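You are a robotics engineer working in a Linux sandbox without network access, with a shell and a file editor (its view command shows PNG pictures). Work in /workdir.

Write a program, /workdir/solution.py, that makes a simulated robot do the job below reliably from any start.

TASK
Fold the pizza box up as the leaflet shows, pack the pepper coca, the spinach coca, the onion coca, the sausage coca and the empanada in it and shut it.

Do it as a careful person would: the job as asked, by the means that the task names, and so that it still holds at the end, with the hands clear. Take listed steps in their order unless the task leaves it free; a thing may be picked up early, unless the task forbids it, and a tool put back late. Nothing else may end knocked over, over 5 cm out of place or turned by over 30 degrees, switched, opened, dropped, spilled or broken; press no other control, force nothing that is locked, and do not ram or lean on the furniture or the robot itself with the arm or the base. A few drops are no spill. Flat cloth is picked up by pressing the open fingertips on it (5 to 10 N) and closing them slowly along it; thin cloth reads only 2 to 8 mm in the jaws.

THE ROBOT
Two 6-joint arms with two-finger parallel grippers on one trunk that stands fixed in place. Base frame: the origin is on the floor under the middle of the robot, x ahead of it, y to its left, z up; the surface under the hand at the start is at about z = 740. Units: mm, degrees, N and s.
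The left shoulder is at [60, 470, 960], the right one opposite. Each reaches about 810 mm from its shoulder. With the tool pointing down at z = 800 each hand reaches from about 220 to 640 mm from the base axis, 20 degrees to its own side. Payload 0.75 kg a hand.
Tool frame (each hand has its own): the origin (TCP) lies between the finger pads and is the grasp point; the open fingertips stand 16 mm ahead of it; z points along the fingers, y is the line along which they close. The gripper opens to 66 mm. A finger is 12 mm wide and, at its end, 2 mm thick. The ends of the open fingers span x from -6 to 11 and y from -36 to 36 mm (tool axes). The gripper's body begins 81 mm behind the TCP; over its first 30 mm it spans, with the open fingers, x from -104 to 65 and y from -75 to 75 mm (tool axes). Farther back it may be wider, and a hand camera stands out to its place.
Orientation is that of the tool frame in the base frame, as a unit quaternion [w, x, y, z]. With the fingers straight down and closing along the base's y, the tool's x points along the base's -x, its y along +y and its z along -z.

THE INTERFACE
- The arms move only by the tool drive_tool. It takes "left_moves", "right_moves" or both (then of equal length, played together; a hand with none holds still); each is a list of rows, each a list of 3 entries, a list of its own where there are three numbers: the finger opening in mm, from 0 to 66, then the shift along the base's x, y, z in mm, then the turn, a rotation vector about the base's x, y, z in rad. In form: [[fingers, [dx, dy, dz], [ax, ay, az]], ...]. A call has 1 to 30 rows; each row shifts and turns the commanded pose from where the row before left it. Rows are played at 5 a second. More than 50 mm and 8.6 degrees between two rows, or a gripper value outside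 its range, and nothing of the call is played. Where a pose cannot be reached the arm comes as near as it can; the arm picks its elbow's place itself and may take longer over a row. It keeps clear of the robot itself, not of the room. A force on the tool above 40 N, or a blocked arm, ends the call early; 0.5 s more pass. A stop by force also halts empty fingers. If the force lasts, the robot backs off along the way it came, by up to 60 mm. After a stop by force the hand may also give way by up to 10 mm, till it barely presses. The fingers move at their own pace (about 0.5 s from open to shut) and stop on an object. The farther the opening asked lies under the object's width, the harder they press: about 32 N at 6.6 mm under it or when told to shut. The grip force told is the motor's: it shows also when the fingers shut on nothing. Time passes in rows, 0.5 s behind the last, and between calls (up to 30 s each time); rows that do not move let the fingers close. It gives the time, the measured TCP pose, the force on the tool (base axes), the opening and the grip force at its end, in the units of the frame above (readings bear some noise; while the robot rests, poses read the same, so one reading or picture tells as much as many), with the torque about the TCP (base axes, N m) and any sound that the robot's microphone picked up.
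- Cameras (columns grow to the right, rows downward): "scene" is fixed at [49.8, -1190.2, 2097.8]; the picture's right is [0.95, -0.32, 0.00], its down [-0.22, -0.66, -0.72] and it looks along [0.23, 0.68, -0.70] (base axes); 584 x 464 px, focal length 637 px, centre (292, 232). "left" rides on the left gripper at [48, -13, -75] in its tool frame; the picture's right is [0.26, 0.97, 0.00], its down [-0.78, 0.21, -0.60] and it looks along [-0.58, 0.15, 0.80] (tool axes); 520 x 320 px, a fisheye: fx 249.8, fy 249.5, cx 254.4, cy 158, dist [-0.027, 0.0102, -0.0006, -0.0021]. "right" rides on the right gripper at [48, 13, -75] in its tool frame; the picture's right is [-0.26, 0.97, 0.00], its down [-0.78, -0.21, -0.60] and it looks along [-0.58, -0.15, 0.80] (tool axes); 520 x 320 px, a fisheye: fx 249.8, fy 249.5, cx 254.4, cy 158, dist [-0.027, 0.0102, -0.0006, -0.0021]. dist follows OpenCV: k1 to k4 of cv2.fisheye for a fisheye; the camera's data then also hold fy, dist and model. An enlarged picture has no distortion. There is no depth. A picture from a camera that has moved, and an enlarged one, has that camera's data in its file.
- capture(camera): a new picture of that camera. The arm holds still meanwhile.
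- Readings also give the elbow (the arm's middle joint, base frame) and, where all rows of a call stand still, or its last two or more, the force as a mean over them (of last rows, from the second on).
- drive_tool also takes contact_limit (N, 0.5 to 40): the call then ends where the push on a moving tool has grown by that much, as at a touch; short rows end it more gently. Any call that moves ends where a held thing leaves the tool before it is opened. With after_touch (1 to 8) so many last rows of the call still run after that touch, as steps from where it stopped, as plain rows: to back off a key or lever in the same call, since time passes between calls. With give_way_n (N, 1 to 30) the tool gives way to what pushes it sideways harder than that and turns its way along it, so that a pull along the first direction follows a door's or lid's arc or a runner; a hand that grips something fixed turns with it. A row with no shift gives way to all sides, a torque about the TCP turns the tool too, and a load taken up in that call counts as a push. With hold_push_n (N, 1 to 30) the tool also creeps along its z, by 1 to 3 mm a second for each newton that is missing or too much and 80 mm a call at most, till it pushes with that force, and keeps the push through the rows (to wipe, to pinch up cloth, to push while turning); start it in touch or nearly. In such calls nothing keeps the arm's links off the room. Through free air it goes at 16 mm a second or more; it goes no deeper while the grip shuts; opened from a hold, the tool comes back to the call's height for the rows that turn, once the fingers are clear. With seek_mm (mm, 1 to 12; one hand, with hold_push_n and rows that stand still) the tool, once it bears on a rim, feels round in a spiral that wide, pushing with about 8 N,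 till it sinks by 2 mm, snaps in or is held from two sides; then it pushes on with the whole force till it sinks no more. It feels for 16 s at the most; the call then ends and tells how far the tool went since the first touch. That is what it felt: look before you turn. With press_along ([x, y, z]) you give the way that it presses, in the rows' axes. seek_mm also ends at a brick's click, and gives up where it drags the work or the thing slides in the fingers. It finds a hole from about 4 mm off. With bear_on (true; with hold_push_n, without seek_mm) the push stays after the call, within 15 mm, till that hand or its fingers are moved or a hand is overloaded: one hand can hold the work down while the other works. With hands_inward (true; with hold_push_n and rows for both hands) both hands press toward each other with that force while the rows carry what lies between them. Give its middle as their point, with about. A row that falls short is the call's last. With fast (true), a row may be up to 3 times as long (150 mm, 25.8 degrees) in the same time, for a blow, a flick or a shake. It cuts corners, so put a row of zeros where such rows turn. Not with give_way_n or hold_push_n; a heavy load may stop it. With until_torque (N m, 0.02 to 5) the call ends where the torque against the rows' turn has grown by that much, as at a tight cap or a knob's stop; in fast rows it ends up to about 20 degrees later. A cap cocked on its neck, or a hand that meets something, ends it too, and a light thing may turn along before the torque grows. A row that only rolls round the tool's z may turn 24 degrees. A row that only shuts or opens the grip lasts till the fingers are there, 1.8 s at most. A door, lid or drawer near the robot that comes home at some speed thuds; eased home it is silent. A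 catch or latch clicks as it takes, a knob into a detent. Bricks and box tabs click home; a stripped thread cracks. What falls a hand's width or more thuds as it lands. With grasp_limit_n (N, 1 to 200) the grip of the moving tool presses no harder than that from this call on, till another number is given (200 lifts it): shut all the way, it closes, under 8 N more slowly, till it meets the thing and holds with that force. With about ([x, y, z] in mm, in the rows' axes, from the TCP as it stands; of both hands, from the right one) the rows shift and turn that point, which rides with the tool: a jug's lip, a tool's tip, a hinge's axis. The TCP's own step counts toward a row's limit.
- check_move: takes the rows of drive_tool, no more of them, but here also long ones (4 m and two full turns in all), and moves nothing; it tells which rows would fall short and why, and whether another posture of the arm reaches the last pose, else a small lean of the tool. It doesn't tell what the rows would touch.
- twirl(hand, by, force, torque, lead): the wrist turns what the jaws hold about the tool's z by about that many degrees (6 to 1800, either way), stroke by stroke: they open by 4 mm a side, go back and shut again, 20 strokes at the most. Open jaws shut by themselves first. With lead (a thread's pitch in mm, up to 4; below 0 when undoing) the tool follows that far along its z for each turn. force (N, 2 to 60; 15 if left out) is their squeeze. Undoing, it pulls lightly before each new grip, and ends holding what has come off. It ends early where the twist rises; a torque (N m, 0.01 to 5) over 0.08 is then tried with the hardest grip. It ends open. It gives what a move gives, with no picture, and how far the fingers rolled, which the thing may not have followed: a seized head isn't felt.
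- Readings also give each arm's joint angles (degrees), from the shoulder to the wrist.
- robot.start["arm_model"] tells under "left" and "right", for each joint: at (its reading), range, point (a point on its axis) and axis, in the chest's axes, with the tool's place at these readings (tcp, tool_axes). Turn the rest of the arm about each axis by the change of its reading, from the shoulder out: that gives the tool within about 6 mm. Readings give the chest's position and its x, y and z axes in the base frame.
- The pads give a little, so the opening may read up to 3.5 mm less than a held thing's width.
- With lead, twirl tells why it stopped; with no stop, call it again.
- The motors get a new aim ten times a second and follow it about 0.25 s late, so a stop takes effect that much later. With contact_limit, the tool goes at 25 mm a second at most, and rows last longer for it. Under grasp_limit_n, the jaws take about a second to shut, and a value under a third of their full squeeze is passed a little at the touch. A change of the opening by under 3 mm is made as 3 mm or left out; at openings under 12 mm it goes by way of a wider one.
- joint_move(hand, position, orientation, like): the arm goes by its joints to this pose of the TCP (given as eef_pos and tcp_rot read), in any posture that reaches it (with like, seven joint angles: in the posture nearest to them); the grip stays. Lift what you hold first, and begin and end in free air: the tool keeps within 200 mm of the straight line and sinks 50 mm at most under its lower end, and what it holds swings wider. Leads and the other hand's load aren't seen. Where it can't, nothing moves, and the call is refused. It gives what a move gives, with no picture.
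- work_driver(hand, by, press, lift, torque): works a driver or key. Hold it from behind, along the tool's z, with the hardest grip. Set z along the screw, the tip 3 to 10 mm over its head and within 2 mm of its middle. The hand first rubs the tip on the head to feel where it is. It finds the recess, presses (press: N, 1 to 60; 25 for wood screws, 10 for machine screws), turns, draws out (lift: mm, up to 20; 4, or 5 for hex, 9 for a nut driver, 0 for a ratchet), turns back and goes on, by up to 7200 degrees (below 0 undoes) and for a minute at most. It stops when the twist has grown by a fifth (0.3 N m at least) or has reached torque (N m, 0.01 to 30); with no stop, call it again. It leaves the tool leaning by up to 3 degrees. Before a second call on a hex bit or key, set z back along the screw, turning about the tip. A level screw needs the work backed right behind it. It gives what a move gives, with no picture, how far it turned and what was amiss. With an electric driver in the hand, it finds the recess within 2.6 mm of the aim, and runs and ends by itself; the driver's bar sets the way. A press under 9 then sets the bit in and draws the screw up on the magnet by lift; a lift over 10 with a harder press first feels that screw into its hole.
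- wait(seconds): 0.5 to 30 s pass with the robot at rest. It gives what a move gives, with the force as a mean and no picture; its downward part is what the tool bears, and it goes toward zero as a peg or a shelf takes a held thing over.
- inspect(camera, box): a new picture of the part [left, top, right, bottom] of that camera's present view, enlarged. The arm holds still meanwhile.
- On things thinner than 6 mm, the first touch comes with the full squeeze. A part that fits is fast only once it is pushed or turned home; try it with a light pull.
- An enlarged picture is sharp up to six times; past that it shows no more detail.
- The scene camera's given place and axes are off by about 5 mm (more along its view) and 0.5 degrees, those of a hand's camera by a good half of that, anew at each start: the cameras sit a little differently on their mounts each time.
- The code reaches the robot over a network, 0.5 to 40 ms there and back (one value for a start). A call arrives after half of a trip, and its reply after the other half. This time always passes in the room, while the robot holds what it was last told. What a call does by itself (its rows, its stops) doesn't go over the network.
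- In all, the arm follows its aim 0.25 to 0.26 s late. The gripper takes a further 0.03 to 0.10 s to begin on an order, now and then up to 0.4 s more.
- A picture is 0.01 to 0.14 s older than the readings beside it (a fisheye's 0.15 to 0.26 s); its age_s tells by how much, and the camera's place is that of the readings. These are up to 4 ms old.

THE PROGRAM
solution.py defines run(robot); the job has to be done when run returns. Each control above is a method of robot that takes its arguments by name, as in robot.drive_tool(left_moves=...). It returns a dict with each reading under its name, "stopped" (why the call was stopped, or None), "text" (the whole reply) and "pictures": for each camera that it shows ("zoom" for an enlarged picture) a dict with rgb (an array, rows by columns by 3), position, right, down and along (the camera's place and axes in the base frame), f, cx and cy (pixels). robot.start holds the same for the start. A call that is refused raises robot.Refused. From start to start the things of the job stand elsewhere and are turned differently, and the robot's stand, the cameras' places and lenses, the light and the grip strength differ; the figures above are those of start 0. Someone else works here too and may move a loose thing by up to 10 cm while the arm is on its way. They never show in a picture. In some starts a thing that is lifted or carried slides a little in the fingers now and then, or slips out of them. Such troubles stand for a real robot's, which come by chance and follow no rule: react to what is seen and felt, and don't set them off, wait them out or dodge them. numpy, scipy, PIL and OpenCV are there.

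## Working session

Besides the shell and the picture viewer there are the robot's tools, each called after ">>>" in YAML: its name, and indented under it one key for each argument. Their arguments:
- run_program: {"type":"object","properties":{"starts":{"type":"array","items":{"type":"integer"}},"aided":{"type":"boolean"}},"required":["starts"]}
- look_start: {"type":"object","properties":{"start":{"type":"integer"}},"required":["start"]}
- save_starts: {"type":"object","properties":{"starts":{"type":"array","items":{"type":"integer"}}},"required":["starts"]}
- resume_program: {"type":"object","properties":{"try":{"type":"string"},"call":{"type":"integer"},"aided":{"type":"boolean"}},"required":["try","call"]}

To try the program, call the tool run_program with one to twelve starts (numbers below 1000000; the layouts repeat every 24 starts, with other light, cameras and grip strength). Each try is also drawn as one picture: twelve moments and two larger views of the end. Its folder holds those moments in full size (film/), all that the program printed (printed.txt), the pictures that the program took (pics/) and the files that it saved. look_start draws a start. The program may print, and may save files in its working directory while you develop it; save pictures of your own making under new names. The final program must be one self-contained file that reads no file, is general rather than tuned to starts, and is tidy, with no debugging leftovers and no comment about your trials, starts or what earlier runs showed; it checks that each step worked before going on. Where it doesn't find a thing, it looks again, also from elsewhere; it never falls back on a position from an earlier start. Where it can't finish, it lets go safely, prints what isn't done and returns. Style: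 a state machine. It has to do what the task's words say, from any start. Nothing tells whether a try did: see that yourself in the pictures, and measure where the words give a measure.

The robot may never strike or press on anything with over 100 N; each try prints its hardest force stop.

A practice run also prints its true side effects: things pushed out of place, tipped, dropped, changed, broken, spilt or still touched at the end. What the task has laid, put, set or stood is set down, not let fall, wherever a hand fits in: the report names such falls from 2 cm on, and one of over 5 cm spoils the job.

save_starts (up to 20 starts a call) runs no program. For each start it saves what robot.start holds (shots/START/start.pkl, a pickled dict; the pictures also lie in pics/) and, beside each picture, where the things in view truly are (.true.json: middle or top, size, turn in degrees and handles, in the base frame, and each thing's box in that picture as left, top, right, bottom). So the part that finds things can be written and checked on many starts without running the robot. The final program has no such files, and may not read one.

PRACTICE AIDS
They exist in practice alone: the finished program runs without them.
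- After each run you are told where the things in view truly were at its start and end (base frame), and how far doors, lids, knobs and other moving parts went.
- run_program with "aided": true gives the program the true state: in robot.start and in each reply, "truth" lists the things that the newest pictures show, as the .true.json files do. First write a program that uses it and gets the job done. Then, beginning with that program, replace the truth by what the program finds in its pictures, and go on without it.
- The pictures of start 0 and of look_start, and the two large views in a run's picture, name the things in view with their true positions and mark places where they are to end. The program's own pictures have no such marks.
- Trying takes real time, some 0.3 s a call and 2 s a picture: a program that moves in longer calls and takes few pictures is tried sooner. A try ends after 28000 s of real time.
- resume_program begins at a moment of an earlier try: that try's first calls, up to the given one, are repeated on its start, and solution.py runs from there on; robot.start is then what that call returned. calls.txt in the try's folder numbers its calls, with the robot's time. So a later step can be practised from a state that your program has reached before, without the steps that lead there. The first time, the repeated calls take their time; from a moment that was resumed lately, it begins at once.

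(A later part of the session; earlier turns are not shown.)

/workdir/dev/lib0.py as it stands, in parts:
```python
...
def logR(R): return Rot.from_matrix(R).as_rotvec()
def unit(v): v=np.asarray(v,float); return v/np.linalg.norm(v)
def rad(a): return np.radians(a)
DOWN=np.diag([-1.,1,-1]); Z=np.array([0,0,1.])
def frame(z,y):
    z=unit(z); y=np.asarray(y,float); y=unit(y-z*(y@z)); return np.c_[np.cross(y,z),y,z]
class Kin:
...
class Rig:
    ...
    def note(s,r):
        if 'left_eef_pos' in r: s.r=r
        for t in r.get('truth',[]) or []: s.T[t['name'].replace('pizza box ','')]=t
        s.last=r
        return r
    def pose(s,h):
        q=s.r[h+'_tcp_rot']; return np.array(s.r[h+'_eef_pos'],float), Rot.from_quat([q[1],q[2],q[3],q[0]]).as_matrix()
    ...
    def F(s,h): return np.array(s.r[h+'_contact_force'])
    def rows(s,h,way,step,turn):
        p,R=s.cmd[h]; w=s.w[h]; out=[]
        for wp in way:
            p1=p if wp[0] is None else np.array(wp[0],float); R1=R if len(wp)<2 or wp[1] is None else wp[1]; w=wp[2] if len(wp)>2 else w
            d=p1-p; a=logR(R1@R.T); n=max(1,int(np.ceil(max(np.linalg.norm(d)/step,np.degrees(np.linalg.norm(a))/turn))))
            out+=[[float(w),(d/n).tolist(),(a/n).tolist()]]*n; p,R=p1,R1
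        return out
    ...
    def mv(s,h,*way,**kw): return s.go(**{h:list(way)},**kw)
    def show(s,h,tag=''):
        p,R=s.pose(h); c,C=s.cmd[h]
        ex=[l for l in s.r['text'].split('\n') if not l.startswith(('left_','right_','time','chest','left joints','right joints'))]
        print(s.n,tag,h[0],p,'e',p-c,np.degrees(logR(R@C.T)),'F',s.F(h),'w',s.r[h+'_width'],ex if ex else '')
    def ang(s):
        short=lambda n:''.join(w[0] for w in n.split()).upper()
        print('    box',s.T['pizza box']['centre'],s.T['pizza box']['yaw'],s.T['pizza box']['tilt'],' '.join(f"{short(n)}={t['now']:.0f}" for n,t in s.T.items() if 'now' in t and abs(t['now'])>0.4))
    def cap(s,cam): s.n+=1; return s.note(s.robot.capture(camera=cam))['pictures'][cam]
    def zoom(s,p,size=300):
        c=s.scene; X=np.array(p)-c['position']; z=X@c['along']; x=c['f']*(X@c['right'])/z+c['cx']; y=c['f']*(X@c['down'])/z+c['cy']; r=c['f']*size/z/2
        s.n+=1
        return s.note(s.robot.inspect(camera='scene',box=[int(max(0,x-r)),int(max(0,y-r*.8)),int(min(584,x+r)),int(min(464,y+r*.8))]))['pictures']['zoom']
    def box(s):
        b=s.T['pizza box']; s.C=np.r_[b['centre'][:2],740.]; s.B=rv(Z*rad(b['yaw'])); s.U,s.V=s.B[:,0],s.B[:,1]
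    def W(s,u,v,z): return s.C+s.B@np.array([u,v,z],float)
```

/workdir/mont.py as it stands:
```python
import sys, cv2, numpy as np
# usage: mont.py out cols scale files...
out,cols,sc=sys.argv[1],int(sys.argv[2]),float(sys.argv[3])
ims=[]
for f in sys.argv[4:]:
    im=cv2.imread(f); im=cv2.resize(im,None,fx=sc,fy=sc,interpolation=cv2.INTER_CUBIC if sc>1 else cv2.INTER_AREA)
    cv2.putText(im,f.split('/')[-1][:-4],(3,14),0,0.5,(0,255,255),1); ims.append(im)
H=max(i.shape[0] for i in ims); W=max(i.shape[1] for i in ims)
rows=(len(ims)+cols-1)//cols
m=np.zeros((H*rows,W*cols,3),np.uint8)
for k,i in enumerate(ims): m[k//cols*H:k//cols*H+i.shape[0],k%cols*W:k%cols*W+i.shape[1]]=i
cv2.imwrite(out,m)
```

>>> run_program:
  starts: [21]
  aided: true

```text
start 21: the program ran to its end; ended at 34 s after 32 calls; force stops 0; side effects: none; picture: runs/006_start21/film.png
truly, at the start (base frame, mm): pizza box middle [376.0, 18.0, 741.0], turned 171.0 degrees; pepper coca middle [400.0, 286.0, 760.0], turned -65.0 degrees; pizza box inside top [376.0, 17.0, 743.0], turned 171.0 degrees; spinach coca middle [473.0, 328.0, 760.0], turned -66.0 degrees; onion coca middle [547.0, 371.0, 760.0], turned -56.0 degrees; sausage coca middle [445.0, -457.0, 760.0], turned 99.0 degrees; empanada middle [361.0, -470.0, 760.0], turned 102.0 degrees; pizza box back wall middle [359.0, -98.0, 741.0], turned to -0.0 degrees (shut 90.0, open 0.0); pizza box lid middle [342.0, -208.0, 741.0], turned to 0.0 degrees (shut 90.0, open 0.0); pizza box right back ear middle [233.0, -78.0, 741.0], turned to 0.0 degrees (shut 90.0, open 0.0); pizza box right lid wing middle [226.0, -194.0, 741.0], turned to 0.0 degrees (shut 90.0, open 0.0); pizza box right front ear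 middle [268.0, 153.0, 741.0], turned to -0.0 degrees (shut 90.0, open 0.0); pizza box left back ear middle [485.0, -116.0, 741.0], turned to 0.0 degrees (shut 90.0, open 0.0); pizza box left lid wing middle [458.0, -229.0, 741.0], turned to 0.0 degrees (shut 90.0, open 0.0); pizza box front wall middle [394.0, 134.0, 741.0], turned to -0.0 degrees (shut 90.0, open 0.0); pizza box wall top middle [398.0, 163.0, 741.0], turned to -0.0 degrees (shut 90.0, open 0.0)
truly, at the end (base frame, mm): pizza box middle [376.0, 17.0, 742.0], turned 171.0 degrees; pepper coca middle [400.0, 286.0, 760.0], turned -65.0 degrees; pizza box inside top [375.0, 15.0, 743.0], turned 171.0 degrees; spinach coca middle [473.0, 328.0, 760.0], turned -66.0 degrees; onion coca middle [547.0, 371.0, 760.0], turned -56.0 degrees; sausage coca middle [445.0, -457.0, 760.0], turned 99.0 degrees; empanada middle [361.0, -470.0, 760.0], turned 102.0 degrees; pizza box lid middle [341.0, -210.0, 741.0], turned to 0.0 degrees (shut 90.0, open 0.0); pizza box back wall middle [358.0, -99.0, 742.0], turned to -0.0 degrees (shut 90.0, open 0.0); pizza box right lid wing middle [225.0, -196.0, 742.0], turned to 0.3 degrees (shut 90.0, open 0.0); pizza box right back ear middle [233.0, -80.0, 742.0], turned to 0.0 degrees (shut 90.0, open 0.0); pizza box left lid wing middle [457.0, -231.0, 742.0], turned to 0.2 degrees (shut 90.0, open 0.0); pizza box left back ear middle [484.0, -117.0, 742.0], turned to -0.0 degrees (shut 90.0, open 0.0); pizza box lid flap middle [325.0, -316.0, 742.0], turned to 0.0 degrees (shut 90.0, open 0.0); pizza box right side middle [250.0, 36.0, 742.0], turned to 0.0 degrees (shut 90.0, open 0.0); pizza box left side middle [501.0, -2.0, 742.0], turned to 0.0 degrees (shut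 90.0, open 0.0)
truly, parts that move: pizza box back wall turns from 90 (shut) to 0 (open) degrees: -0 at the start, -0.1 to -0 on the way, -0 at the end; pizza box lid turns from 90 (shut) to 0 (open) degrees: 0 at the start, 0 to 0.1 on the way, 0 at the end; pizza box right back ear turns from 90 (shut) to 0 (open) degrees: 0 at the start, 0 to 0 on the way, 0 at the end; pizza box right lid wing turns from 90 (shut) to 0 (open) degrees: 0 at the start, 0 to 0.4 on the way, 0.3 at the end; pizza box right front ear turns from 90 (shut) to 0 (open) degrees: -0 at the start, -0 to -0 on the way, -0 at the end; pizza box left back ear turns from 90 (shut) to 0 (open) degrees: 0 at the start, 0 to 0 on the way, -0 at the end; pizza box left lid wing turns from 90 (shut) to 0 (open) degrees: 0 at the start, 0 to 0.2 on the way, 0.2 at the end; pizza box front wall turns from 90 (shut) to 0 (open) degrees: -0 at the start, -0 to -0 on the way, -0 at the end
 up r [ 327.1 -152.7  761. ] e [-2.9 -2.7 -4. ] [-0.1  0.3  0.1] F [ 2.8  2.5 -3.2] w 0.0 
24  r [ 326.6 -153.9  768.7] e [-3.4 -3.9 -6.3] [-0.3  0.6 -0. ] F [ 2.3  3.  -3.8] w 0.0 
25 touch r [ 329.2 -150.6  761. ] e [0. 0. 0.] [0. 0. 0.] F [2.6 2.7 2.5] w 0.0 ["stopped in row 9 (right hand): the force on the tool changed by as much as was asked; the commanded pose now lies on the row's line, as far along as the tool got"]
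26 still r [ 328.9 -150.7  761. ] e [-0.3 -0.1  0. ] [-0.2 -0.2 -0.1] F [2.2 1.8 0. ] w 0.0 
27 up20 r [ 326.9 -153.2  774.4] e [-2.3 -2.6 -6.6] [-0.9  0.5 -0.1] F [ 3.5  3.2 -4.3] w 0.0 
28 dn17 r [ 328.8 -151.2  768.8] e [-0.4 -0.6  4.8] [-0.2 -0.1 -0.1] F [ 0.  -1.   3.5] w 0.0 
29 bear r [ 328.8 -151.2  760.8] e [-0.4 -0.6 -3.2] [-0.2 -0.  -0. ] F [-5.8 -6.9 16.7] w 0.0 
29 wait r [ 328.8 -151.2  760.9] e [-0.4 -0.6 -3.1] [-0.2 -0.  -0. ] F [-4.2 -2.9  9.9] w 0.0 
30 up30 r [ 325.8 -154.4  777.2] e [ -3.4  -3.8 -16.8] [-1.1  0.7  0. ] F [ 1.5  2.7 -4.1] w 0.0 
............................................................................................................................................................................................................................................................................................................................................................................................................................................................................................................................................................................................................................................................................................................................................................................................................................................................................................................................................................................................................................................................................................................................................................................................................................................................................................................................................................................................................................................................................................................................................................
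```

```bash
cd /workdir; head -26 runs/006_start21/printed.txt | cut -c1-150; P=runs/006_start21/pics; ls $P | grep png; python3 mont.py view/a.png 2 1.3 $P/*_zoom.png
```

```text
[ 0.3  0.7 -0.6]
1  r [ 329.  -149.5  835.4] e [-1.   0.5  5.4] [0.4 0.9 0.1] F [-0.3  1.9  2. ] w 66.0 
3  r [ 328.1 -152.2  830.8] e [-1.9 -2.2  0.8] [-0.3 -0.3  0.1] F [ 0.5  0.4 -0.2] w 66.0 
5  r [ 327.2 -152.   830.9] e [-2.8 -2.   0.9] [-0.   0.2 -0.1] F [ 0.  -0.2 -0.7] w 0.0 
6  r [ 329.4 -149.7  771.5] e [-0.6  0.3  6.5] [ 0.3 -0.2 -0.1] F [0.6 1.1 2.3] w 0.0 
7 down r [ 329.7 -149.9  768.1] e [-0.3  0.1  6.1] [ 0.5 -0.2 -0.2] F [2.  1.4 3. ] w 0.0 
8 down r [ 329.5 -150.   765.3] e [-0.5  0.   6.3] [ 0.5 -0.2 -0.2] F [1.  1.  2.2] w 0.0 
9 down r [ 329.6 -149.9  762.6] e [-0.4  0.1  6.6] [ 0.5 -0.2 -0.2] F [1.5 1.6 2.3] w 0.0 
10 down r [ 329.4 -150.1  761. ] e [-0.6 -0.1  8. ] [ 0.5 -0.2 -0.1] F [-0.9 -0.4  6.8] w 0.0 
11 down r [ 329.5 -150.1  760.8] e [-0.5 -0.1 10.8] [ 0.5 -0.2 -0.1] F [-3.4 -4.6 15.4] w 0.0 
12 down r [ 329.7 -150.   760.7] e [-0.3  0.  13.7] [ 0.6 -0.2 -0. ] F [-5.7 -7.4 24.9] w 0.0 
13 down r [ 330.  -149.4  760.7] e [ 0.   0.6 16.7] [ 0.7 -0.3  0.1] F [-7.  -7.1 30.3] w 0.0 
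14 down r [ 330.3 -149.2  760.7] e [ 0.3  0.8 19.7] [ 0.8 -0.5  0.2] F [-7.7 -9.8 35. ] w 0.0 
15 still r [ 330.3 -149.2  760.7] e [ 0.3  0.8 19.7] [ 0.9 -0.5  0.2] F [-6.4 -8.4 35.4] w 0.0 
15 wait r [ 330.4 -149.1  760.7] e [ 0.4  0.9 19.7] [ 0.9 -0.5  0.3] F [-7.1 -9.1 35.6] w 0.0 
16 up r [ 330.4 -149.1  760.8] e [ 0.4  0.9 16.8] [ 0.9 -0.5  0.3] F [-5.5 -6.8 30.7] w 0.0 
17 up r [ 330.3 -149.1  760.9] e [ 0.3  0.9 13.9] [ 0.9 -0.5  0.3] F [-3.9 -3.8 22.1] w 0.0 
18 up r [ 330.3 -149.1  761. ] e [ 0.3  0.9 11. ] [ 0.9 -0.5  0.3] F [-1.4 -1.9 15.7] w 0.0 
19 up r [ 330.2 -149.1  761.1] e [0.2 0.9 8.1] [ 0.9 -0.5  0.3] F [-0.9 -0.3 12.6] w 0.0 
20 up r [ 330.2 -149.1  761.2] e [0.2 0.9 5.2] [ 0.9 -0.5  0.3] F [2.4 1.7 5.9] w 0.0 
21 up r [ 329.3 -150.3  761. ] e [-0.7 -0.3  2. ] [ 0.6 -0.2  0.2] F [2.  2.8 1.2] w 0.0 
22 up r [ 328.6 -151.4  760.9] e [-1.4 -1.4 -1.1] [0.5 0.  0.1] F [ 2.5  3.1 -0.7] w 0.0 
23 up r [ 327.1 -152.7  761. ] e [-2.9 -2.7 -4. ] [-0.1  0.3  0.1] F [ 2.8  2.5 -3.2] w 0.0 
24  r [ 326.6 -153.9  768.7] e [-3.4 -3.9 -6.3] [-0.3  0.6 -0. ] F [ 2.3  3.  -3.8] w 0.0 
25 touch r [ 329.2 -150.6  761. ] e [0. 0. 0.] [0. 0. 0.] F [2.6 2.7 2.5] w 0.0 ["stopped in row 9 (right hand): the force on the tool changed by as m
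26 still r [ 328.9 -150.7  761. ] e [-0.3 -0.1  0. ] [-0.2 -0.2 -0.1] F [2.2 1.8 0. ] w 0.0 
000_left.png
000_right.png
000_scene.png
002_zoom.png
005_zoom.png
```

View /workdir/view/a.png

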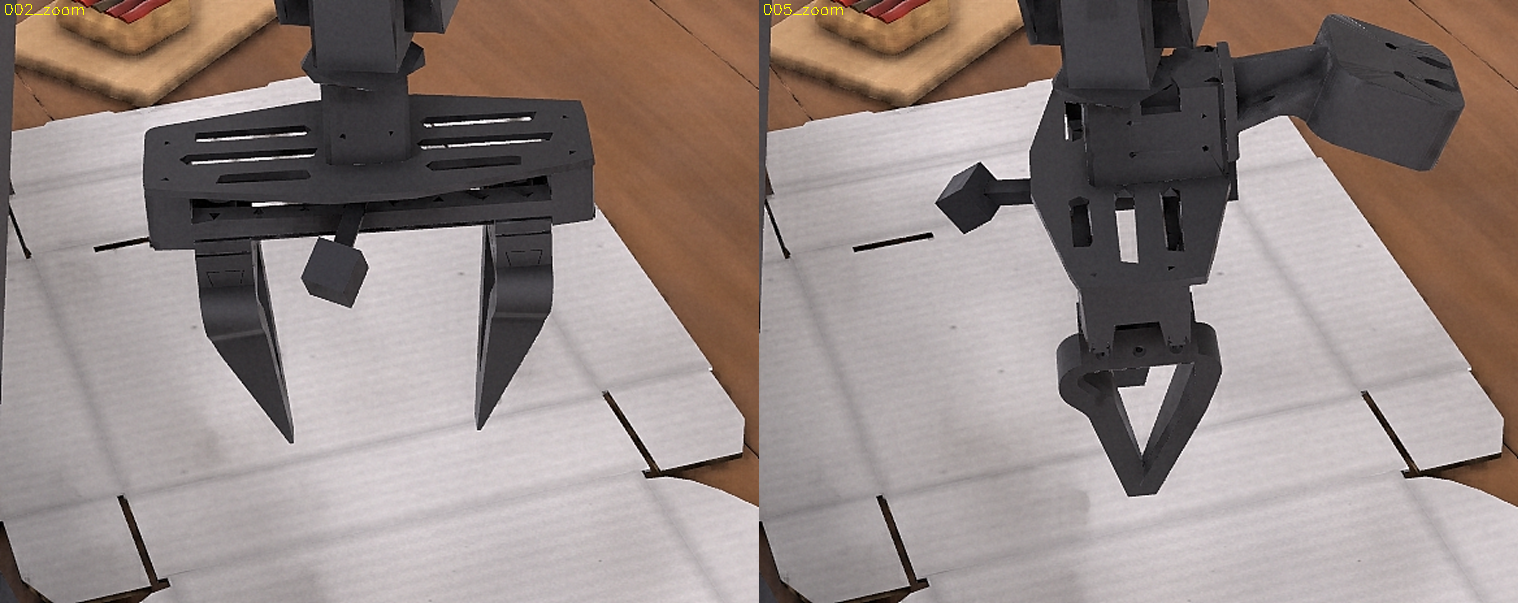

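```bash
cd /workdir
cat >> dev/lib0.py <<'EOF'
def tipto(P,R,y=0.,x=0.):
    "TCP for which the tool point (x,y,16) lies at P"
    return np.asarray(P,float)-R@np.array([x,y,16.])
def lean(d,a):
    "tool z leaning by a degrees toward the level direction d"
    return unit(d)*np.sin(rad(a))-Z*np.cos(rad(a))
SH={'left':np.array([60,470,960.]),'right':np.array([60,-470,960.])}
def outward(h,P): d=np.array(P)-SH[h]; d[2]=0; return unit(d)
def natural(h,P,a):
    d=outward(h,P); return frame(lean(d,a),np.cross(Z,d))
def press(g,h,P,R,y=0,depth=6,w=None):
    w=g.w[h] if w is None else w
    g.mv(h,(tipto(P+Z*60,R,y),R,w),(tipto(P+Z*15,R,y),R))
    e=g.pose(h)[0]-g.cmd[h][0]; e[2]=0
    g.mv(h,(g.cmd[h][0]-e,),(g.cmd[h][0]-e-Z*45,),contact_limit=4,step=4)
    g.show(h,'touch'); 
    g.mv(h,(g.cmd[h][0]-Z*depth,)); g.show(h,'press')
def done(): print(' '*1600)
EOF
cat > dev/e2.py <<'EOF'
def run(robot):
    g=Rig(robot); g.scene=robot.start['pictures']['scene']; g.box(); U,V,W=g.U,g.V,g.W
    P=W(20,-50,3); press(g,'left',P,natural('left',P,25),depth=16,w=0)
    h='right'
    R=frame(lean(-U,30),U); 
    if R[:,0]@V>0: R=frame(lean(-U,30),-U)
    y=-35*np.sign(R[2,1]); print(R,y)
    press(g,h,W(166,40,0),R,y,depth=8,w=66)
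    g.cap('right'); g.ang()
    def tip():
        p,Rr=g.pose(h); return g.B.T@(p+Rr@[0,y,16]-g.C)
    def st(du,dz,tag=''):
        g.mv(h,(g.cmd[h][0]+U*du+Z*dz,),step=4); print(tag,'tip',tip(),'F',g.B.T@g.F(h),g.r['stopped'] or '',end=''); g.ang()
    for i in range(6): st(-4,0,'in')
    g.cap('right')
    for i in range(8): st(-0.5,4,'up')
    g.cap('right'); g.zoom(W(100,0,30),400)
    for i in range(8): st(-10,2,'in')
    g.cap('right'); g.zoom(W(100,0,30),400)
    for i in range(4): st(15,0,'out')
    g.note(robot.wait(seconds=5)); g.ang()
    g.cap('right'); g.zoom(W(100,0,30),400); g.ang()
    done()
EOF
cat dev/lib0.py dev/e2.py > solution.py
```

```text
(no output)
```

>>> run_program:
  starts: [1]
  aided: true

```text
start 1: the program ran to its end; ended at 42 s after 41 calls; force stops 0; side effects: coca box is still touched; picture: runs/007_start1/film.png
truly, at the start (base frame, mm): pizza box middle [440.0, 31.0, 741.0], turned 163.0 degrees; pepper coca middle [278.0, 343.0, 760.0], turned -92.0 degrees; pizza box inside top [440.0, 29.0, 743.0], turned 163.0 degrees; spinach coca middle [363.0, 348.0, 760.0], turned -93.0 degrees; onion coca middle [448.0, 353.0, 760.0], turned -83.0 degrees; sausage coca middle [459.0, -380.0, 760.0], turned 130.0 degrees; empanada middle [394.0, -434.0, 760.0], turned 133.0 degrees; pizza box inner wall middle [492.0, 198.0, 741.0], turned to -0.0 degrees (shut 90.0, open 0.0); pizza box right front ear middle [354.0, 181.0, 741.0], turned to -0.0 degrees (shut 90.0, open 0.0); pizza box wall top middle [484.0, 171.0, 741.0], turned to -0.0 degrees (shut 90.0, open 0.0); pizza box front wall middle [475.0, 143.0, 741.0], turned to -0.0 degrees (shut 90.0, open 0.0); serving board middle [363.0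, 348.0, 745.0], turned -87.0 degrees; pizza box back wall middle [405.0, -81.0, 741.0], turned to -0.0 degrees (shut 90.0, open 0.0); pizza box lid middle [372.0, -188.0, 741.0], turned to 0.0 degrees (shut 90.0, open 0.0); pizza box right back ear middle [284.0, -43.0, 741.0], turned to 0.0 degrees (shut 90.0, open 0.0); pizza box right lid wing middle [259.0, -156.0, 741.0], turned to 0.0 degrees (shut 90.0, open 0.0)
truly, at the end (base frame, mm): pizza box middle [440.0, 31.0, 741.0], turned 163.0 degrees; pepper coca middle [278.0, 343.0, 760.0], turned -92.0 degrees; pizza box inside top [440.0, 29.0, 743.0], turned 163.0 degrees; spinach coca middle [363.0, 348.0, 760.0], turned -93.0 degrees; onion coca middle [448.0, 353.0, 760.0], turned -83.0 degrees; sausage coca middle [459.0, -380.0, 760.0], turned 130.0 degrees; empanada middle [394.0, -434.0, 760.0], turned 133.0 degrees; pizza box front wall middle [475.0, 143.0, 741.0], turned to 0.0 degrees (shut 90.0, open 0.0); pizza box wall top middle [484.0, 171.0, 741.0], turned to 0.0 degrees (shut 90.0, open 0.0); pizza box right side middle [319.0, 69.0, 741.0], turned to 0.0 degrees (shut 90.0, open 0.0); pizza box right front ear middle [354.0, 181.0, 741.0], turned to 0.0 degrees (shut 90.0, open 0.0); pizza box inner wall middle [492.0, 198.0, 741.0], turned to 0.0 degrees (shut 90.0, open 0.0); pizza box right back ear middle [284.0, -43.0, 741.0], turned to 0.0 degrees (shut 90.0, open 0.0); pizza box back wall middle [405.0, -81.0, 741.0], turned to 0.0 degrees (shut 90.0, open 0.0); pizza box left side middle [561.0, -7.0, 741.0], turned to 0.0 degrees (shut 90.0, open 0.0); pizza box left front ear middle [596.0, 105.0, 741.0], turned to 0.0 degrees (shut 90.0, open 0.0)
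truly, parts that move: pizza box inner wall turns from 90 (shut) to 0 (open) degrees: -0 at the start, -0 to -0 on the way, 0 at the end; pizza box right front ear turns from 90 (shut) to 0 (open) degrees: -0 at the start, -0 to -0 on the way, 0 at the end; pizza box wall top turns from 90 (shut) to 0 (open) degrees: -0 at the start, -0 to -0 on the way, 0 at the end; pizza box front wall turns from 90 (shut) to 0 (open) degrees: -0 at the start, -0 to -0 on the way, 0 at the end; pizza box back wall turns from 90 (shut) to 0 (open) degrees: -0 at the start, -0 to -0 on the way, 0 at the end; pizza box lid turns from 90 (shut) to 0 (open) degrees: 0 at the start, 0 to 0 on the way, 0 at the end; pizza box right back ear turns from 90 (shut) to 0 (open) degrees: 0 at the start, 0 to 0 on the way, 0 at the end; pizza box right lid wing turns from 90 (shut) to 0 (open) degrees: 0 at the start, 0 to 0 on the way, 0 at the end
89.9] F [ 0.4  0.7 -2.4]     box [440.0, 31.0, 741.0] 163.0 0 
in tip [86.9 70.7 93. ] F [ 0.3  2.1 -2.5]     box [440.0, 31.0, 741.0] 163.0 0 
in tip [76.9 69.9 96.9] F [ 0.9  3.1 -1.2]     box [440.0, 31.0, 741.0] 163.0 0 
in tip [ 67.4  69.9 100.4] F [ 0.9  4.2 -1. ]     box [440.0, 31.0, 741.0] 163.0 0 
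in tip [ 56.8  68.6 105.8] F [ 0.8  6.6 -1. ]     box [440.0, 31.0, 741.0] 163.0 0 
in tip [ 47.1  67.4 111.1] F [ 1.9  7.7 -0.2]     box [440.0, 31.0, 741.0] 163.0 0 
out tip [ 59.7  65.3 108.5] F [-1.  -6.5 -0.5]     box [440.0, 31.0, 741.0] 163.0 0 
out tip [ 74.6  66.6 103.2] F [-1.7 -9.9 -0.8]     box [440.0, 31.0, 741.0] 163.0 0 
out tip [ 89.4  66.8 101.1] F [ -0.9 -11.5  -1.5]     box [440.0, 31.0, 741.0] 163.0 0 
out tip [105.2  66.8 101.3] F [ -1.3 -10.8  -1.3]     box [440.0, 31.0, 741.0] 163.0 0 
    box [440.0, 31.0, 741.0] 163.0 0 
    box [440.0, 31.0, 741.0] 163.0 0
```

```bash
cd /workdir; head -16 runs/007_start1/printed.txt | cut -c1-330; P=runs/007_start1/pics;  python3 mont.py view/a.png 2 0.9 $(ls $P/*_zoom.png | head -1) $(ls $P/*_right.png | sed -n 2p)
```

```text
2 touch l [427.6  92.7 768. ] e [0. 0. 0.] [0. 0. 0.] F [-0.8  1.  -1.4] w 0.0 ["stopped in row 3 (left hand): the force on the tool changed by as much as was asked; the commanded pose now lies on the row's line, as far along as the tool got"]
3 press l [428.6  91.5 761.3] e [ 1.  -1.2  9.3] [-0.5 -0.3 -0.1] F [-1.1  2.   1.6] w 0.0 
[[ 0.3  0.8  0.5]
 [ 1.  -0.3 -0.1]
 [ 0.   0.5 -0.9]] -35.0
5 touch r [297.5  14.6 844.2] e [0. 0. 0.] [0. 0. 0.] F [-1.6 -4.8  1.2] w 65.9 ['right hand out of reach, approached as far as the arm can: row 7 (row 7: joint 6 at its end (1 is at the shoulder); short by 5.0 mm and 1.0 degrees)']
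6 press r [298.   15.2 837.4] e [0.5 0.6 1.2] [ 0.1  0.1 -0.1] F [-1.4 -4.1  2.4] w 65.9 
    box [440.0, 31.0, 741.0] 163.0 0 
in tip [150.1  65.1  67. ] F [0.5 1.6 1.6]     box [440.0, 31.0, 741.0] 163.0 0 
in tip [146.3  65.6  66.9] F [-0.4  2.7  2.4]     box [440.0, 31.0, 741.0] 163.0 0 
in tip [141.9  65.5  66.7] F [0.2 2.4 2.1]     box [440.0, 31.0, 741.0] 163.0 0 
in tip [138.5  65.7  66.7] F [-0.1  1.6  1.5]     box [440.0, 31.0, 741.0] 163.0 0 
in tip [133.8  66.4  66.6] F [-0.7  3.4  1.7]     box [440.0, 31.0, 741.0] 163.0 0 
in tip [130.5  66.3  66.4] F [0.9 1.1 1.7]     box [440.0, 31.0, 741.0] 163.0 0 
up tip [130.3  66.5  66.5] F [ 0.9  3.2 -1.1]     box [440.0, 31.0, 741.0] 163.0 0 
up tip [130.2  67.6  66.6] F [-0.5  2.4 -2.5]     box [440.0, 31.0, 741.0] 163.0 0 
```

View /workdir/view/a.png

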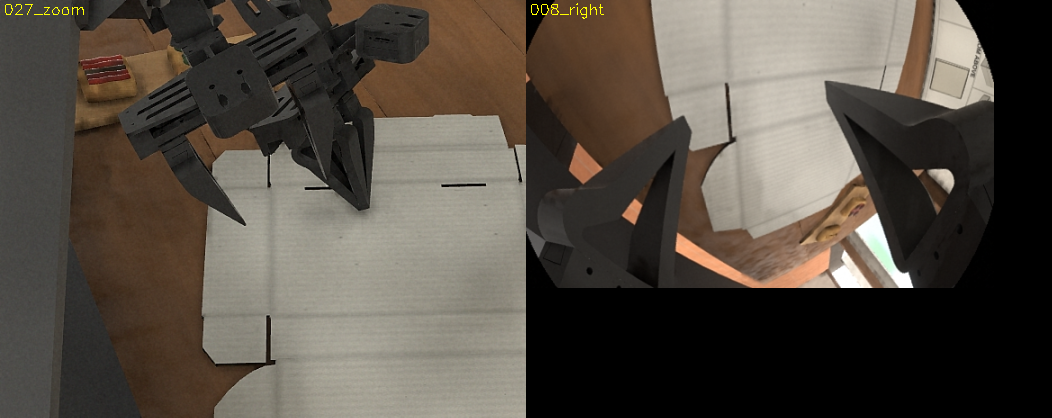

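```bash
cd /workdir; python3 - <<'EOF'
import pickle, numpy as np, cv2
def ray(i,x,y):
    c=pickle.load(open(f'shots/{i}/start.pkl','rb'))['pictures']['scene']
    d=c['along']+c['right']*(x-c['cx'])/c['f']+c['down']*(y-c['cy'])/c['f']; return c['position'],d/np.linalg.norm(d)
def tri(obs):
    A=np.zeros((3,3));b=np.zeros(3)
    for o in obs:
        p,d=ray(*o); M=np.eye(3)-np.outer(d,d); A+=M; b+=M@p
    return np.linalg.solve(A,b)
print('left-front top corner', tri([(18,1506-1168,835-464),(0,158,139),(23,1881-1752,1105-928),(8,297,1298-928)]))
print('right-front top corner', tri([(16,337,892-464),(17,986-584,556-464),(23,2143-1752,1271-928),(8,391,1068-928)]))
for z in (800,833):
  for o in [(1,767-584,271),(1,858-584,463),(0,200,270),(18,1506-1168,835-464),(17,920-584,920-464)]:
    p,d=ray(*o); print(z,o,(p+d*(z-p[2])/d[2]).round())
s=pickle.load(open('shots/1/start.pkl','rb'))
exec(open('dev/lib0.py').read())
for h in ('left','right'):
    k=Kin(s['arm_model'][h]); print(np.diff(k.pt,axis=0).round(1).tolist(), np.linalg.norm(np.diff(k.pt,axis=0),axis=1), np.linalg.norm(k.p0-k.pt[4]), k.rng.tolist())
EOF
cat >> dev/lib0.py <<'EOF'
def press(g,h,P,R,y=0,force=10,w=None,hover=60):
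    w=g.w[h] if w is None else w
    T=tipto(P,R,y)
    g.mv(h,(T+Z*hover,R,w),(T+Z*8,R))
    e=g.pose(h)[0]-g.cmd[h][0]; e[2]=0; f0=g.F(h)[2]
    g.mv(h,(T-e-Z*8,),step=8)
    for i in range(8):
        f=g.F(h)[2]-f0
        if f>force: break
        g.mv(h,(g.cmd[h][0]-Z*min(5,1+(force-f)/2),))
    print('press',h,g.B.T@(g.pose(h)[0]-T),'F',g.F(h),g.r['stopped'] or '',[k for k in g.r if 'reach' in k])
EOF
sed -i 's/depth=16/force=15/; s/depth=8/force=3/; s/if R\[:,0\]@V>0/if R[:,0]@V<0/; s/W(20,-50,3)/W(0,-75,3)/; s/W(166,40,0)/W(166,70,0)/; s/P,25)/P,40)/' dev/e2.py; cat dev/lib0.py dev/e2.py > solution.py
```

```text
left-front top corner [169.18184673 650.03398657 865.72114282]
right-front top corner [ 165.52947058 -625.15602568  857.67166702]
800 (1, 183, 271) [161. -92. 800.]
800 (1, 274, 463) [ 183. -560.  800.]
800 (0, 200, 270) [186.  14. 800.]
800 (18, 338, 371) [190. 586. 800.]
800 (17, 336, 456) [168. 620. 800.]
833 (1, 183, 271) [ 154. -136.  833.]
833 (1, 274, 463) [ 176. -583.  833.]
833 (0, 200, 270) [183. -17. 833.]
833 (18, 338, 371) [185. 617. 833.]
833 (17, 336, 456) [168. 630. 833.]
[[0.0, 0.0, 48.1], [111.3, -68.5, 276.5], [169.4, -104.3, -20.1], [84.8, -52.1, -10.1], [-1.4, 0.7, -104.8]] [ 48.1 305.8 199.9 100.  104.8] 199.72055477591678 [[-175.0, 175.0], [-104.0, 70.0], [2.0, 178.0], [-175.0, 175.0], [-105.0, 126.0], [-175.0, 175.0]]
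[[0.0, 0.0, 48.0], [99.4, 131.8, 257.5], [120.0, 159.2, 15.2], [60.0, 79.7, 7.6], [-1.0, -1.5, -104.7]] [ 48.  305.9 199.9 100.  104.7] 199.72866594457597 [[-175.0, 175.0], [-104.0, 70.0], [2.0, 178.0], [-175.0, 175.0], [-105.0, 126.0], [-175.0, 175.0]]
```

>>> run_program:
  starts: [1]
  aided: true

```text
start 1: the program ran to its end; ended at 49 s after 50 calls; force stops 0; side effects: coca box is still touched; picture: runs/008_start1/film.png
truly, at the start (base frame, mm): pizza box middle [440.0, 31.0, 741.0], turned 163.0 degrees; pepper coca middle [278.0, 343.0, 760.0], turned -92.0 degrees; pizza box inside top [440.0, 29.0, 743.0], turned 163.0 degrees; spinach coca middle [363.0, 348.0, 760.0], turned -93.0 degrees; onion coca middle [448.0, 353.0, 760.0], turned -83.0 degrees; sausage coca middle [459.0, -380.0, 760.0], turned 130.0 degrees; empanada middle [394.0, -434.0, 760.0], turned 133.0 degrees; pizza box inner wall middle [492.0, 198.0, 741.0], turned to -0.0 degrees (shut 90.0, open 0.0); pizza box right front ear middle [354.0, 181.0, 741.0], turned to -0.0 degrees (shut 90.0, open 0.0); pizza box wall top middle [484.0, 171.0, 741.0], turned to -0.0 degrees (shut 90.0, open 0.0); pizza box front wall middle [475.0, 143.0, 741.0], turned to -0.0 degrees (shut 90.0, open 0.0); serving board middle [363.0, 348.0, 745.0], turned -87.0 degrees; pizza box back wall middle [405.0, -81.0, 741.0], turned to -0.0 degrees (shut 90.0, open 0.0); pizza box lid middle [372.0, -188.0, 741.0], turned to 0.0 degrees (shut 90.0, open 0.0); pizza box right back ear middle [284.0, -43.0, 741.0], turned to 0.0 degrees (shut 90.0, open 0.0); pizza box right lid wing middle [259.0, -156.0, 741.0], turned to 0.0 degrees (shut 90.0, open 0.0)
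truly, at the end (base frame, mm): pizza box middle [448.0, 23.0, 741.0], turned 162.0 degrees; pepper coca middle [278.0, 343.0, 760.0], turned -92.0 degrees; pizza box inside top [448.0, 22.0, 743.0], turned 162.0 degrees; spinach coca middle [363.0, 348.0, 760.0], turned -93.0 degrees; onion coca middle [448.0, 353.0, 760.0], turned -83.0 degrees; sausage coca middle [459.0, -380.0, 760.0], turned 130.0 degrees; empanada middle [394.0, -434.0, 760.0], turned 133.0 degrees; pizza box front wall middle [484.0, 135.0, 742.0], turned to 0.0 degrees (shut 90.0, open 0.0); pizza box wall top middle [493.0, 162.0, 742.0], turned to -0.0 degrees (shut 90.0, open 0.0); pizza box right back ear middle [292.0, -49.0, 742.0], turned to 0.0 degrees (shut 90.0, open 0.0); pizza box inner wall middle [502.0, 189.0, 742.0], turned to -0.0 degrees (shut 90.0, open 0.0); pizza box right front ear middle [364.0, 174.0, 742.0], turned to 0.0 degrees (shut 90.0, open 0.0); pizza box right side middle [327.0, 62.0, 742.0], turned to 0.1 degrees (shut 90.0, open 0.0); pizza box back wall middle [412.0, -88.0, 741.0], turned to 0.0 degrees (shut 90.0, open 0.0); pizza box left front ear middle [605.0, 96.0, 742.0], turned to 0.0 degrees (shut 90.0, open 0.0); pizza box left side middle [569.0, -16.0, 742.0], turned to 0.0 degrees (shut 90.0, open 0.0)
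truly, parts that move: pizza box inner wall turns from 90 (shut) to 0 (open) degrees: -0 at the start, -0 to -0 on the way, -0 at the end; pizza box right front ear turns from 90 (shut) to 0 (open) degrees: -0 at the start, -0 to -0 on the way, 0 at the end; pizza box wall top turns from 90 (shut) to 0 (open) degrees: -0 at the start, -0 to -0 on the way, -0 at the end; pizza box front wall turns from 90 (shut) to 0 (open) degrees: -0 at the start, -0 to -0 on the way, 0 at the end; pizza box back wall turns from 90 (shut) to 0 (open) degrees: -0 at the start, -0 to -0 on the way, 0 at the end; pizza box lid turns from 90 (shut) to 0 (open) degrees: 0 at the start, 0 to 0 on the way, 0 at the end; pizza box right back ear turns from 90 (shut) to 0 (open) degrees: 0 at the start, 0 to 0 on the way, 0 at the end; pizza box right lid wing turns from 90 (shut) to 0 (open) degrees: 0 at the start, 0 to 0 on the way, 0 at the end
4  82.   43.8] F [ 0.7  0.5 -3.4]     box [448.0, 23.0, 741.0] 162.0 0 
in tip [101.   82.8  45.3] F [ 0.4 -1.1 -3.9]     box [448.0, 23.0, 741.0] 162.0 0 
in tip [90.7 81.9 48.2] F [-0.7 -0.7 -2.8]     box [448.0, 23.0, 741.0] 162.0 0 
in tip [81.1 81.6 51.1] F [ 0.1  0.6 -2.7]     box [448.0, 23.0, 741.0] 162.0 0 
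in tip [71.  80.9 54.6] F [ 0.5  1.2 -2.2]     box [448.0, 23.0, 741.0] 162.0 0 
in tip [61.8 81.  57.3] F [-0.5  1.  -2.4]     box [448.0, 23.0, 741.0] 162.0 0 
out tip [73.3 76.6 57.4] F [-2.  -8.4 -3.2]     box [448.0, 23.0, 741.0] 162.0 0 
out tip [88.2 76.3 56.7] F [ -1.7 -10.3  -3.4]     box [448.0, 23.0, 741.0] 162.0 0 
out tip [104.1  76.2  56.8] F [ -0.2 -10.3  -3.5]     box [448.0, 23.0, 741.0] 162.0 0 
out tip [118.7  76.4  56.8] F [ -0.8 -10.6  -3.3]     box [448.0, 23.0, 741.0] 162.0 0 
    box [448.0, 23.0, 741.0] 162.0 0 
    box [448.0, 23.0, 741.0] 162.0 0
```

```bash
cd /workdir; head -24 runs/008_start1/printed.txt | cut -c1-130; P=runs/008_start1/pics;  python3 mont.py view/a.png 3 0.9 $(ls $P/*_zoom.png | head -1) $(ls $P/*_right.png | sed -n 2,3p)
```

```text
press left [-3.6  2.9  0. ] F [-6.9  6.7 17.6]  []
[[-0.3 -0.8  0.5]
 [-1.   0.3 -0.1]
 [ 0.  -0.5 -0.9]] 35.0
press right [-0.1  2.4 23.1] F [-0.4  0.8  1.5]  ['right hand out of reach, approached as far as the arm can']
    box [448.0, 24.0, 741.0] 162.0 0 
in tip [164.6  72.3  23.6] F [ 0.7 -1.8  1.3]     box [448.0, 24.0, 741.0] 162.0 0 
in tip [160.8  72.7  22.5] F [ 0.2 -2.6  0.6]     box [448.0, 24.0, 741.0] 162.0 0 
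in tip [156.1  73.4  22.7] F [ 0.  -1.8  2.8]     box [448.0, 24.0, 741.0] 162.0 0 
in tip [152.6  73.2  22.4] F [ 1.1 -3.2  1.4]     box [448.0, 24.0, 741.0] 162.0 0 
in tip [148.6  74.   22.1] F [0.1 1.6 1.9]     box [448.0, 24.0, 741.0] 162.0 0 
in tip [144.9  73.7  22.2] F [ 0.4 -0.4  2.1]     box [448.0, 24.0, 741.0] 162.0 0 
up tip [144.8  74.   22.2] F [-0.1 -0.2 -0.6]     box [448.0, 24.0, 741.0] 162.0 0 
up tip [144.3  75.4  22.3] F [ 0.6 -0.8 -2. ]     box [448.0, 24.0, 741.0] 162.0 0 
up tip [143.5  76.7  22.4] F [ 0.1 -4.1 -2.6]     box [448.0, 24.0, 741.0] 162.0 0 
up tip [142.8  78.6  22.6] F [-0.6 -4.5 -4.5]     box [448.0, 24.0, 741.0] 162.0 0 
up tip [142.4  78.9  26. ] F [ 0.8 -3.8 -4.7]     box [448.0, 24.0, 741.0] 162.0 0 
up tip [141.6  79.2  29.8] F [ 0.5 -4.  -3.7]     box [448.0, 24.0, 741.0] 162.0 0 
up tip [141.6  79.7  33.6] F [ 0.  -3.9 -4.4]     box [448.0, 24.0, 741.0] 162.0 0 
up tip [141.4  79.3  37.9] F [ 0.2 -3.2 -4.6]     box [448.0, 24.0, 741.0] 162.0 0 
in tip [131.1  81.7  39.5] F [-0.3  0.1 -3.5]     box [448.0, 23.0, 741.0] 162.0 0 
in tip [120.7  82.7  41.1] F [-0.4 -1.5 -3.2]     box [448.0, 23.0, 741.0] 162.0 0 
in tip [111.4  82.   43.8] F [ 0.7  0.5 -3.4]     box [448.0, 23.0, 741.0] 162.0 0 
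in tip [101.   82.8  45.3] F [ 0.4 -1.1 -3.9]     box [448.0, 23.0, 741.0] 162.0 0 
```

View /workdir/view/a.png

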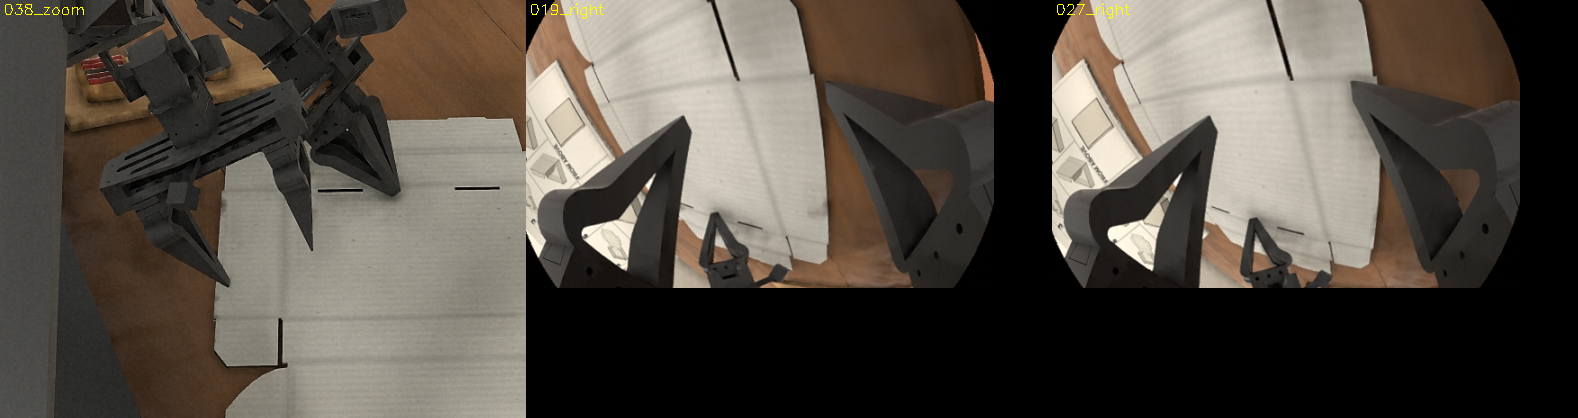

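```bash
cd /workdir; cat >> dev/lib0.py <<'EOF'
def check(g,h,p,R,via=None):
    p0,R0=g.cmd[h]; rows=[]
    for pp,RR in (via or [])+[(p,R)]:
        rows.append([g.w[h],(np.array(pp)-p0).tolist(),logR(RR@R0.T).tolist()]); p0,R0=np.array(pp),RR
    g.n+=1
    return g.robot.check_move(**{h+'_moves':rows})['text']
def press(g,h,P,R,y=0,force=10,w=None,hover=60):
    w=g.w[h] if w is None else w
    T=tipto(P,R,y)
    g.mv(h,(T+Z*hover,R,w),(T+Z*14,R))
    e=g.pose(h)[0]-g.cmd[h][0]; e[2]=0; f0=g.F(h)[2]
    g.mv(h,(T-e*.5+Z*6,),(T-e*.5-Z*8,),step=8)
    for i in range(8):
        f=g.F(h)[2]-f0
        if f>force: break
        g.mv(h,(g.cmd[h][0]-Z*min(5,1+(force-f)/2),))
    print('press',h,g.B.T@(g.pose(h)[0]-T),'F',g.F(h),g.r['stopped'] or '',[g.r[k] for k in g.r if 'reach' in k])
EOF
cat > dev/e3.py <<'EOF'
def run(robot):
    g=Rig(robot); g.scene=robot.start['pictures']['scene']; g.box(); U,V,W=g.U,g.V,g.W
    h='right'; X=np.array([1.,0,0])
    for a in (0,15,30):
        R=frame(lean(X,a),-X)
        print(a,check(g,h,tipto([120,-100,740],R,35),R,[(tipto([350,-100,840],R,35),R),(tipto([350,-100,740],R,35),R)])[:330].replace('\n','|'))
    print(check(g,h,[120,-100,756],DOWN,[([350,-100,756],DOWN)])[:330].replace('\n','|'))
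    print(check(g,h,[120,-100,800],DOWN,[([120,-100,1000],DOWN)])[:330].replace('\n','|'))
    P=W(0,-75,3); press(g,'left',P,natural('left',P,30),force=15,w=0); g.box()
    R=frame(lean(-U,15),U); 
    if R[:,0]@V<0: R=frame(lean(-U,15),-U)
    y=-35*np.sign(R[2,1])
    press(g,h,W(166,70,0),R,y,force=3,w=66)
    g.cap('right'); g.ang()
    def tip():
        p,Rr=g.pose(h); return g.B.T@(p+Rr@[0,y,16]-g.C)
    def st(du,dz,tag=''):
        g.mv(h,(g.cmd[h][0]+U*du+Z*dz,),step=4); print(tag,'tip',tip(),'F',g.B.T@g.F(h),g.r['stopped'] or '',end=''); g.ang()
    for i in range(6): st(-4,0,'in')
    g.cap('right')
    for i in range(8): st(-0.5,4,'up')
    g.cap('right'); g.zoom(W(100,0,30),400)
    for i in range(7): st(-10,1,'in')
    g.cap('right'); g.zoom(W(100,0,30),400)
    for i in range(4): st(15,0,'out')
    g.note(robot.wait(seconds=5)); g.ang()
    g.cap('right'); g.zoom(W(100,0,30),400); g.ang()
    done()
EOF
cat dev/lib0.py dev/e3.py > solution.py
```

```text
(no output)
```

>>> run_program:
  starts: [1]
  aided: true

```text
start 1: the program ran to its end; ended at 42 s after 47 calls; force stops 0; side effects: coca box is still touched; picture: runs/009_start1/film.png
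truly, at the start (base frame, mm): pizza box middle [440.0, 31.0, 741.0], turned 163.0 degrees; pepper coca middle [278.0, 343.0, 760.0], turned -92.0 degrees; pizza box inside top [440.0, 29.0, 743.0], turned 163.0 degrees; spinach coca middle [363.0, 348.0, 760.0], turned -93.0 degrees; onion coca middle [448.0, 353.0, 760.0], turned -83.0 degrees; sausage coca middle [459.0, -380.0, 760.0], turned 130.0 degrees; empanada middle [394.0, -434.0, 760.0], turned 133.0 degrees; pizza box inner wall middle [492.0, 198.0, 741.0], turned to -0.0 degrees (shut 90.0, open 0.0); pizza box right front ear middle [354.0, 181.0, 741.0], turned to -0.0 degrees (shut 90.0, open 0.0); pizza box wall top middle [484.0, 171.0, 741.0], turned to -0.0 degrees (shut 90.0, open 0.0); pizza box front wall middle [475.0, 143.0, 741.0], turned to -0.0 degrees (shut 90.0, open 0.0); serving board middle [363.0, 348.0, 745.0], turned -87.0 degrees; pizza box back wall middle [405.0, -81.0, 741.0], turned to -0.0 degrees (shut 90.0, open 0.0); pizza box lid middle [372.0, -188.0, 741.0], turned to 0.0 degrees (shut 90.0, open 0.0); pizza box right back ear middle [284.0, -43.0, 741.0], turned to 0.0 degrees (shut 90.0, open 0.0); pizza box right lid wing middle [259.0, -156.0, 741.0], turned to 0.0 degrees (shut 90.0, open 0.0)
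truly, at the end (base frame, mm): pizza box middle [449.0, 23.0, 741.0], turned 164.0 degrees; pepper coca middle [278.0, 343.0, 760.0], turned -92.0 degrees; pizza box inside top [449.0, 22.0, 743.0], turned 164.0 degrees; spinach coca middle [363.0, 348.0, 760.0], turned -93.0 degrees; onion coca middle [448.0, 353.0, 760.0], turned -83.0 degrees; sausage coca middle [459.0, -380.0, 760.0], turned 130.0 degrees; empanada middle [394.0, -434.0, 760.0], turned 133.0 degrees; pizza box front wall middle [482.0, 136.0, 742.0], turned to 0.0 degrees (shut 90.0, open 0.0); pizza box right back ear middle [295.0, -53.0, 742.0], turned to 0.0 degrees (shut 90.0, open 0.0); pizza box wall top middle [491.0, 163.0, 742.0], turned to -0.0 degrees (shut 90.0, open 0.0); pizza box right side middle [327.0, 59.0, 742.0], turned to 1.2 degrees (shut 90.0, open 0.0); pizza box inner wall middle [499.0, 191.0, 742.0], turned to -0.0 degrees (shut 90.0, open 0.0); pizza box back wall middle [416.0, -89.0, 741.0], turned to 0.0 degrees (shut 90.0, open 0.0); pizza box right front ear middle [361.0, 172.0, 742.0], turned to 0.0 degrees (shut 90.0, open 0.0); pizza box left front ear middle [604.0, 100.0, 742.0], turned to 0.0 degrees (shut 90.0, open 0.0); pizza box right lid wing middle [271.0, -167.0, 742.0], turned to 0.0 degrees (shut 90.0, open 0.0)
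truly, parts that move: pizza box inner wall turns from 90 (shut) to 0 (open) degrees: -0 at the start, -0 to -0 on the way, -0 at the end; pizza box right front ear turns from 90 (shut) to 0 (open) degrees: -0 at the start, -0 to -0 on the way, 0 at the end; pizza box wall top turns from 90 (shut) to 0 (open) degrees: -0 at the start, -0 to -0 on the way, -0 at the end; pizza box front wall turns from 90 (shut) to 0 (open) degrees: -0 at the start, -0 to -0 on the way, 0 at the end; pizza box back wall turns from 90 (shut) to 0 (open) degrees: -0 at the start, -0 to -0 on the way, 0 at the end; pizza box lid turns from 90 (shut) to 0 (open) degrees: 0 at the start, 0 to 0 on the way, 0 at the end; pizza box right back ear turns from 90 (shut) to 0 (open) degrees: 0 at the start, 0 to 0 on the way, 0 at the end; pizza box right lid wing turns from 90 (shut) to 0 (open) degrees: 0 at the start, 0 to 0 on the way, 0 at the end
[449.0, 23.0, 741.0] 164.0 0 RS=1
in tip [111.8  77.1  19.7] F [ 0.5  4.8 -0.7]     box [449.0, 23.0, 741.0] 164.0 0 RS=1
in tip [102.1  76.4  22.8] F [ 1.3  6.  -1.1]     box [449.0, 23.0, 741.0] 164.0 0 RS=1
in tip [92.1 76.2 26.1] F [ 1.6  6.5 -0.5]     box [449.0, 23.0, 741.0] 164.0 0 RS=1
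in tip [82.5 73.9 30.7] F [1.5 9.9 1.5]     box [449.0, 23.0, 741.0] 164.0 0 RS=1
in tip [72.1 74.3 31.8] F [ 2.7 10.   1. ]     box [449.0, 23.0, 741.0] 164.0 0 RS=1
out tip [84.3 72.2 29.8] F [-1.7 -5.9  1. ]     box [449.0, 23.0, 741.0] 164.0 0 RS=1
out tip [99.2 76.  22.7] F [-1.1 -9.2 -1.3]     box [449.0, 23.0, 741.0] 164.0 0 RS=1
out tip [115.2  77.5  19.2] F [ -1.1 -10.2  -3.5]     box [449.0, 23.0, 741.0] 164.0 0 RS=1
out tip [129.5  77.3  19.5] F [-1.5 -9.9 -3.3]     box [449.0, 23.0, 741.0] 164.0 0 RS=1
    box [449.0, 23.0, 741.0] 164.0 0 RS=1
    box [449.0, 23.0, 741.0] 164.0 0 RS=1
```

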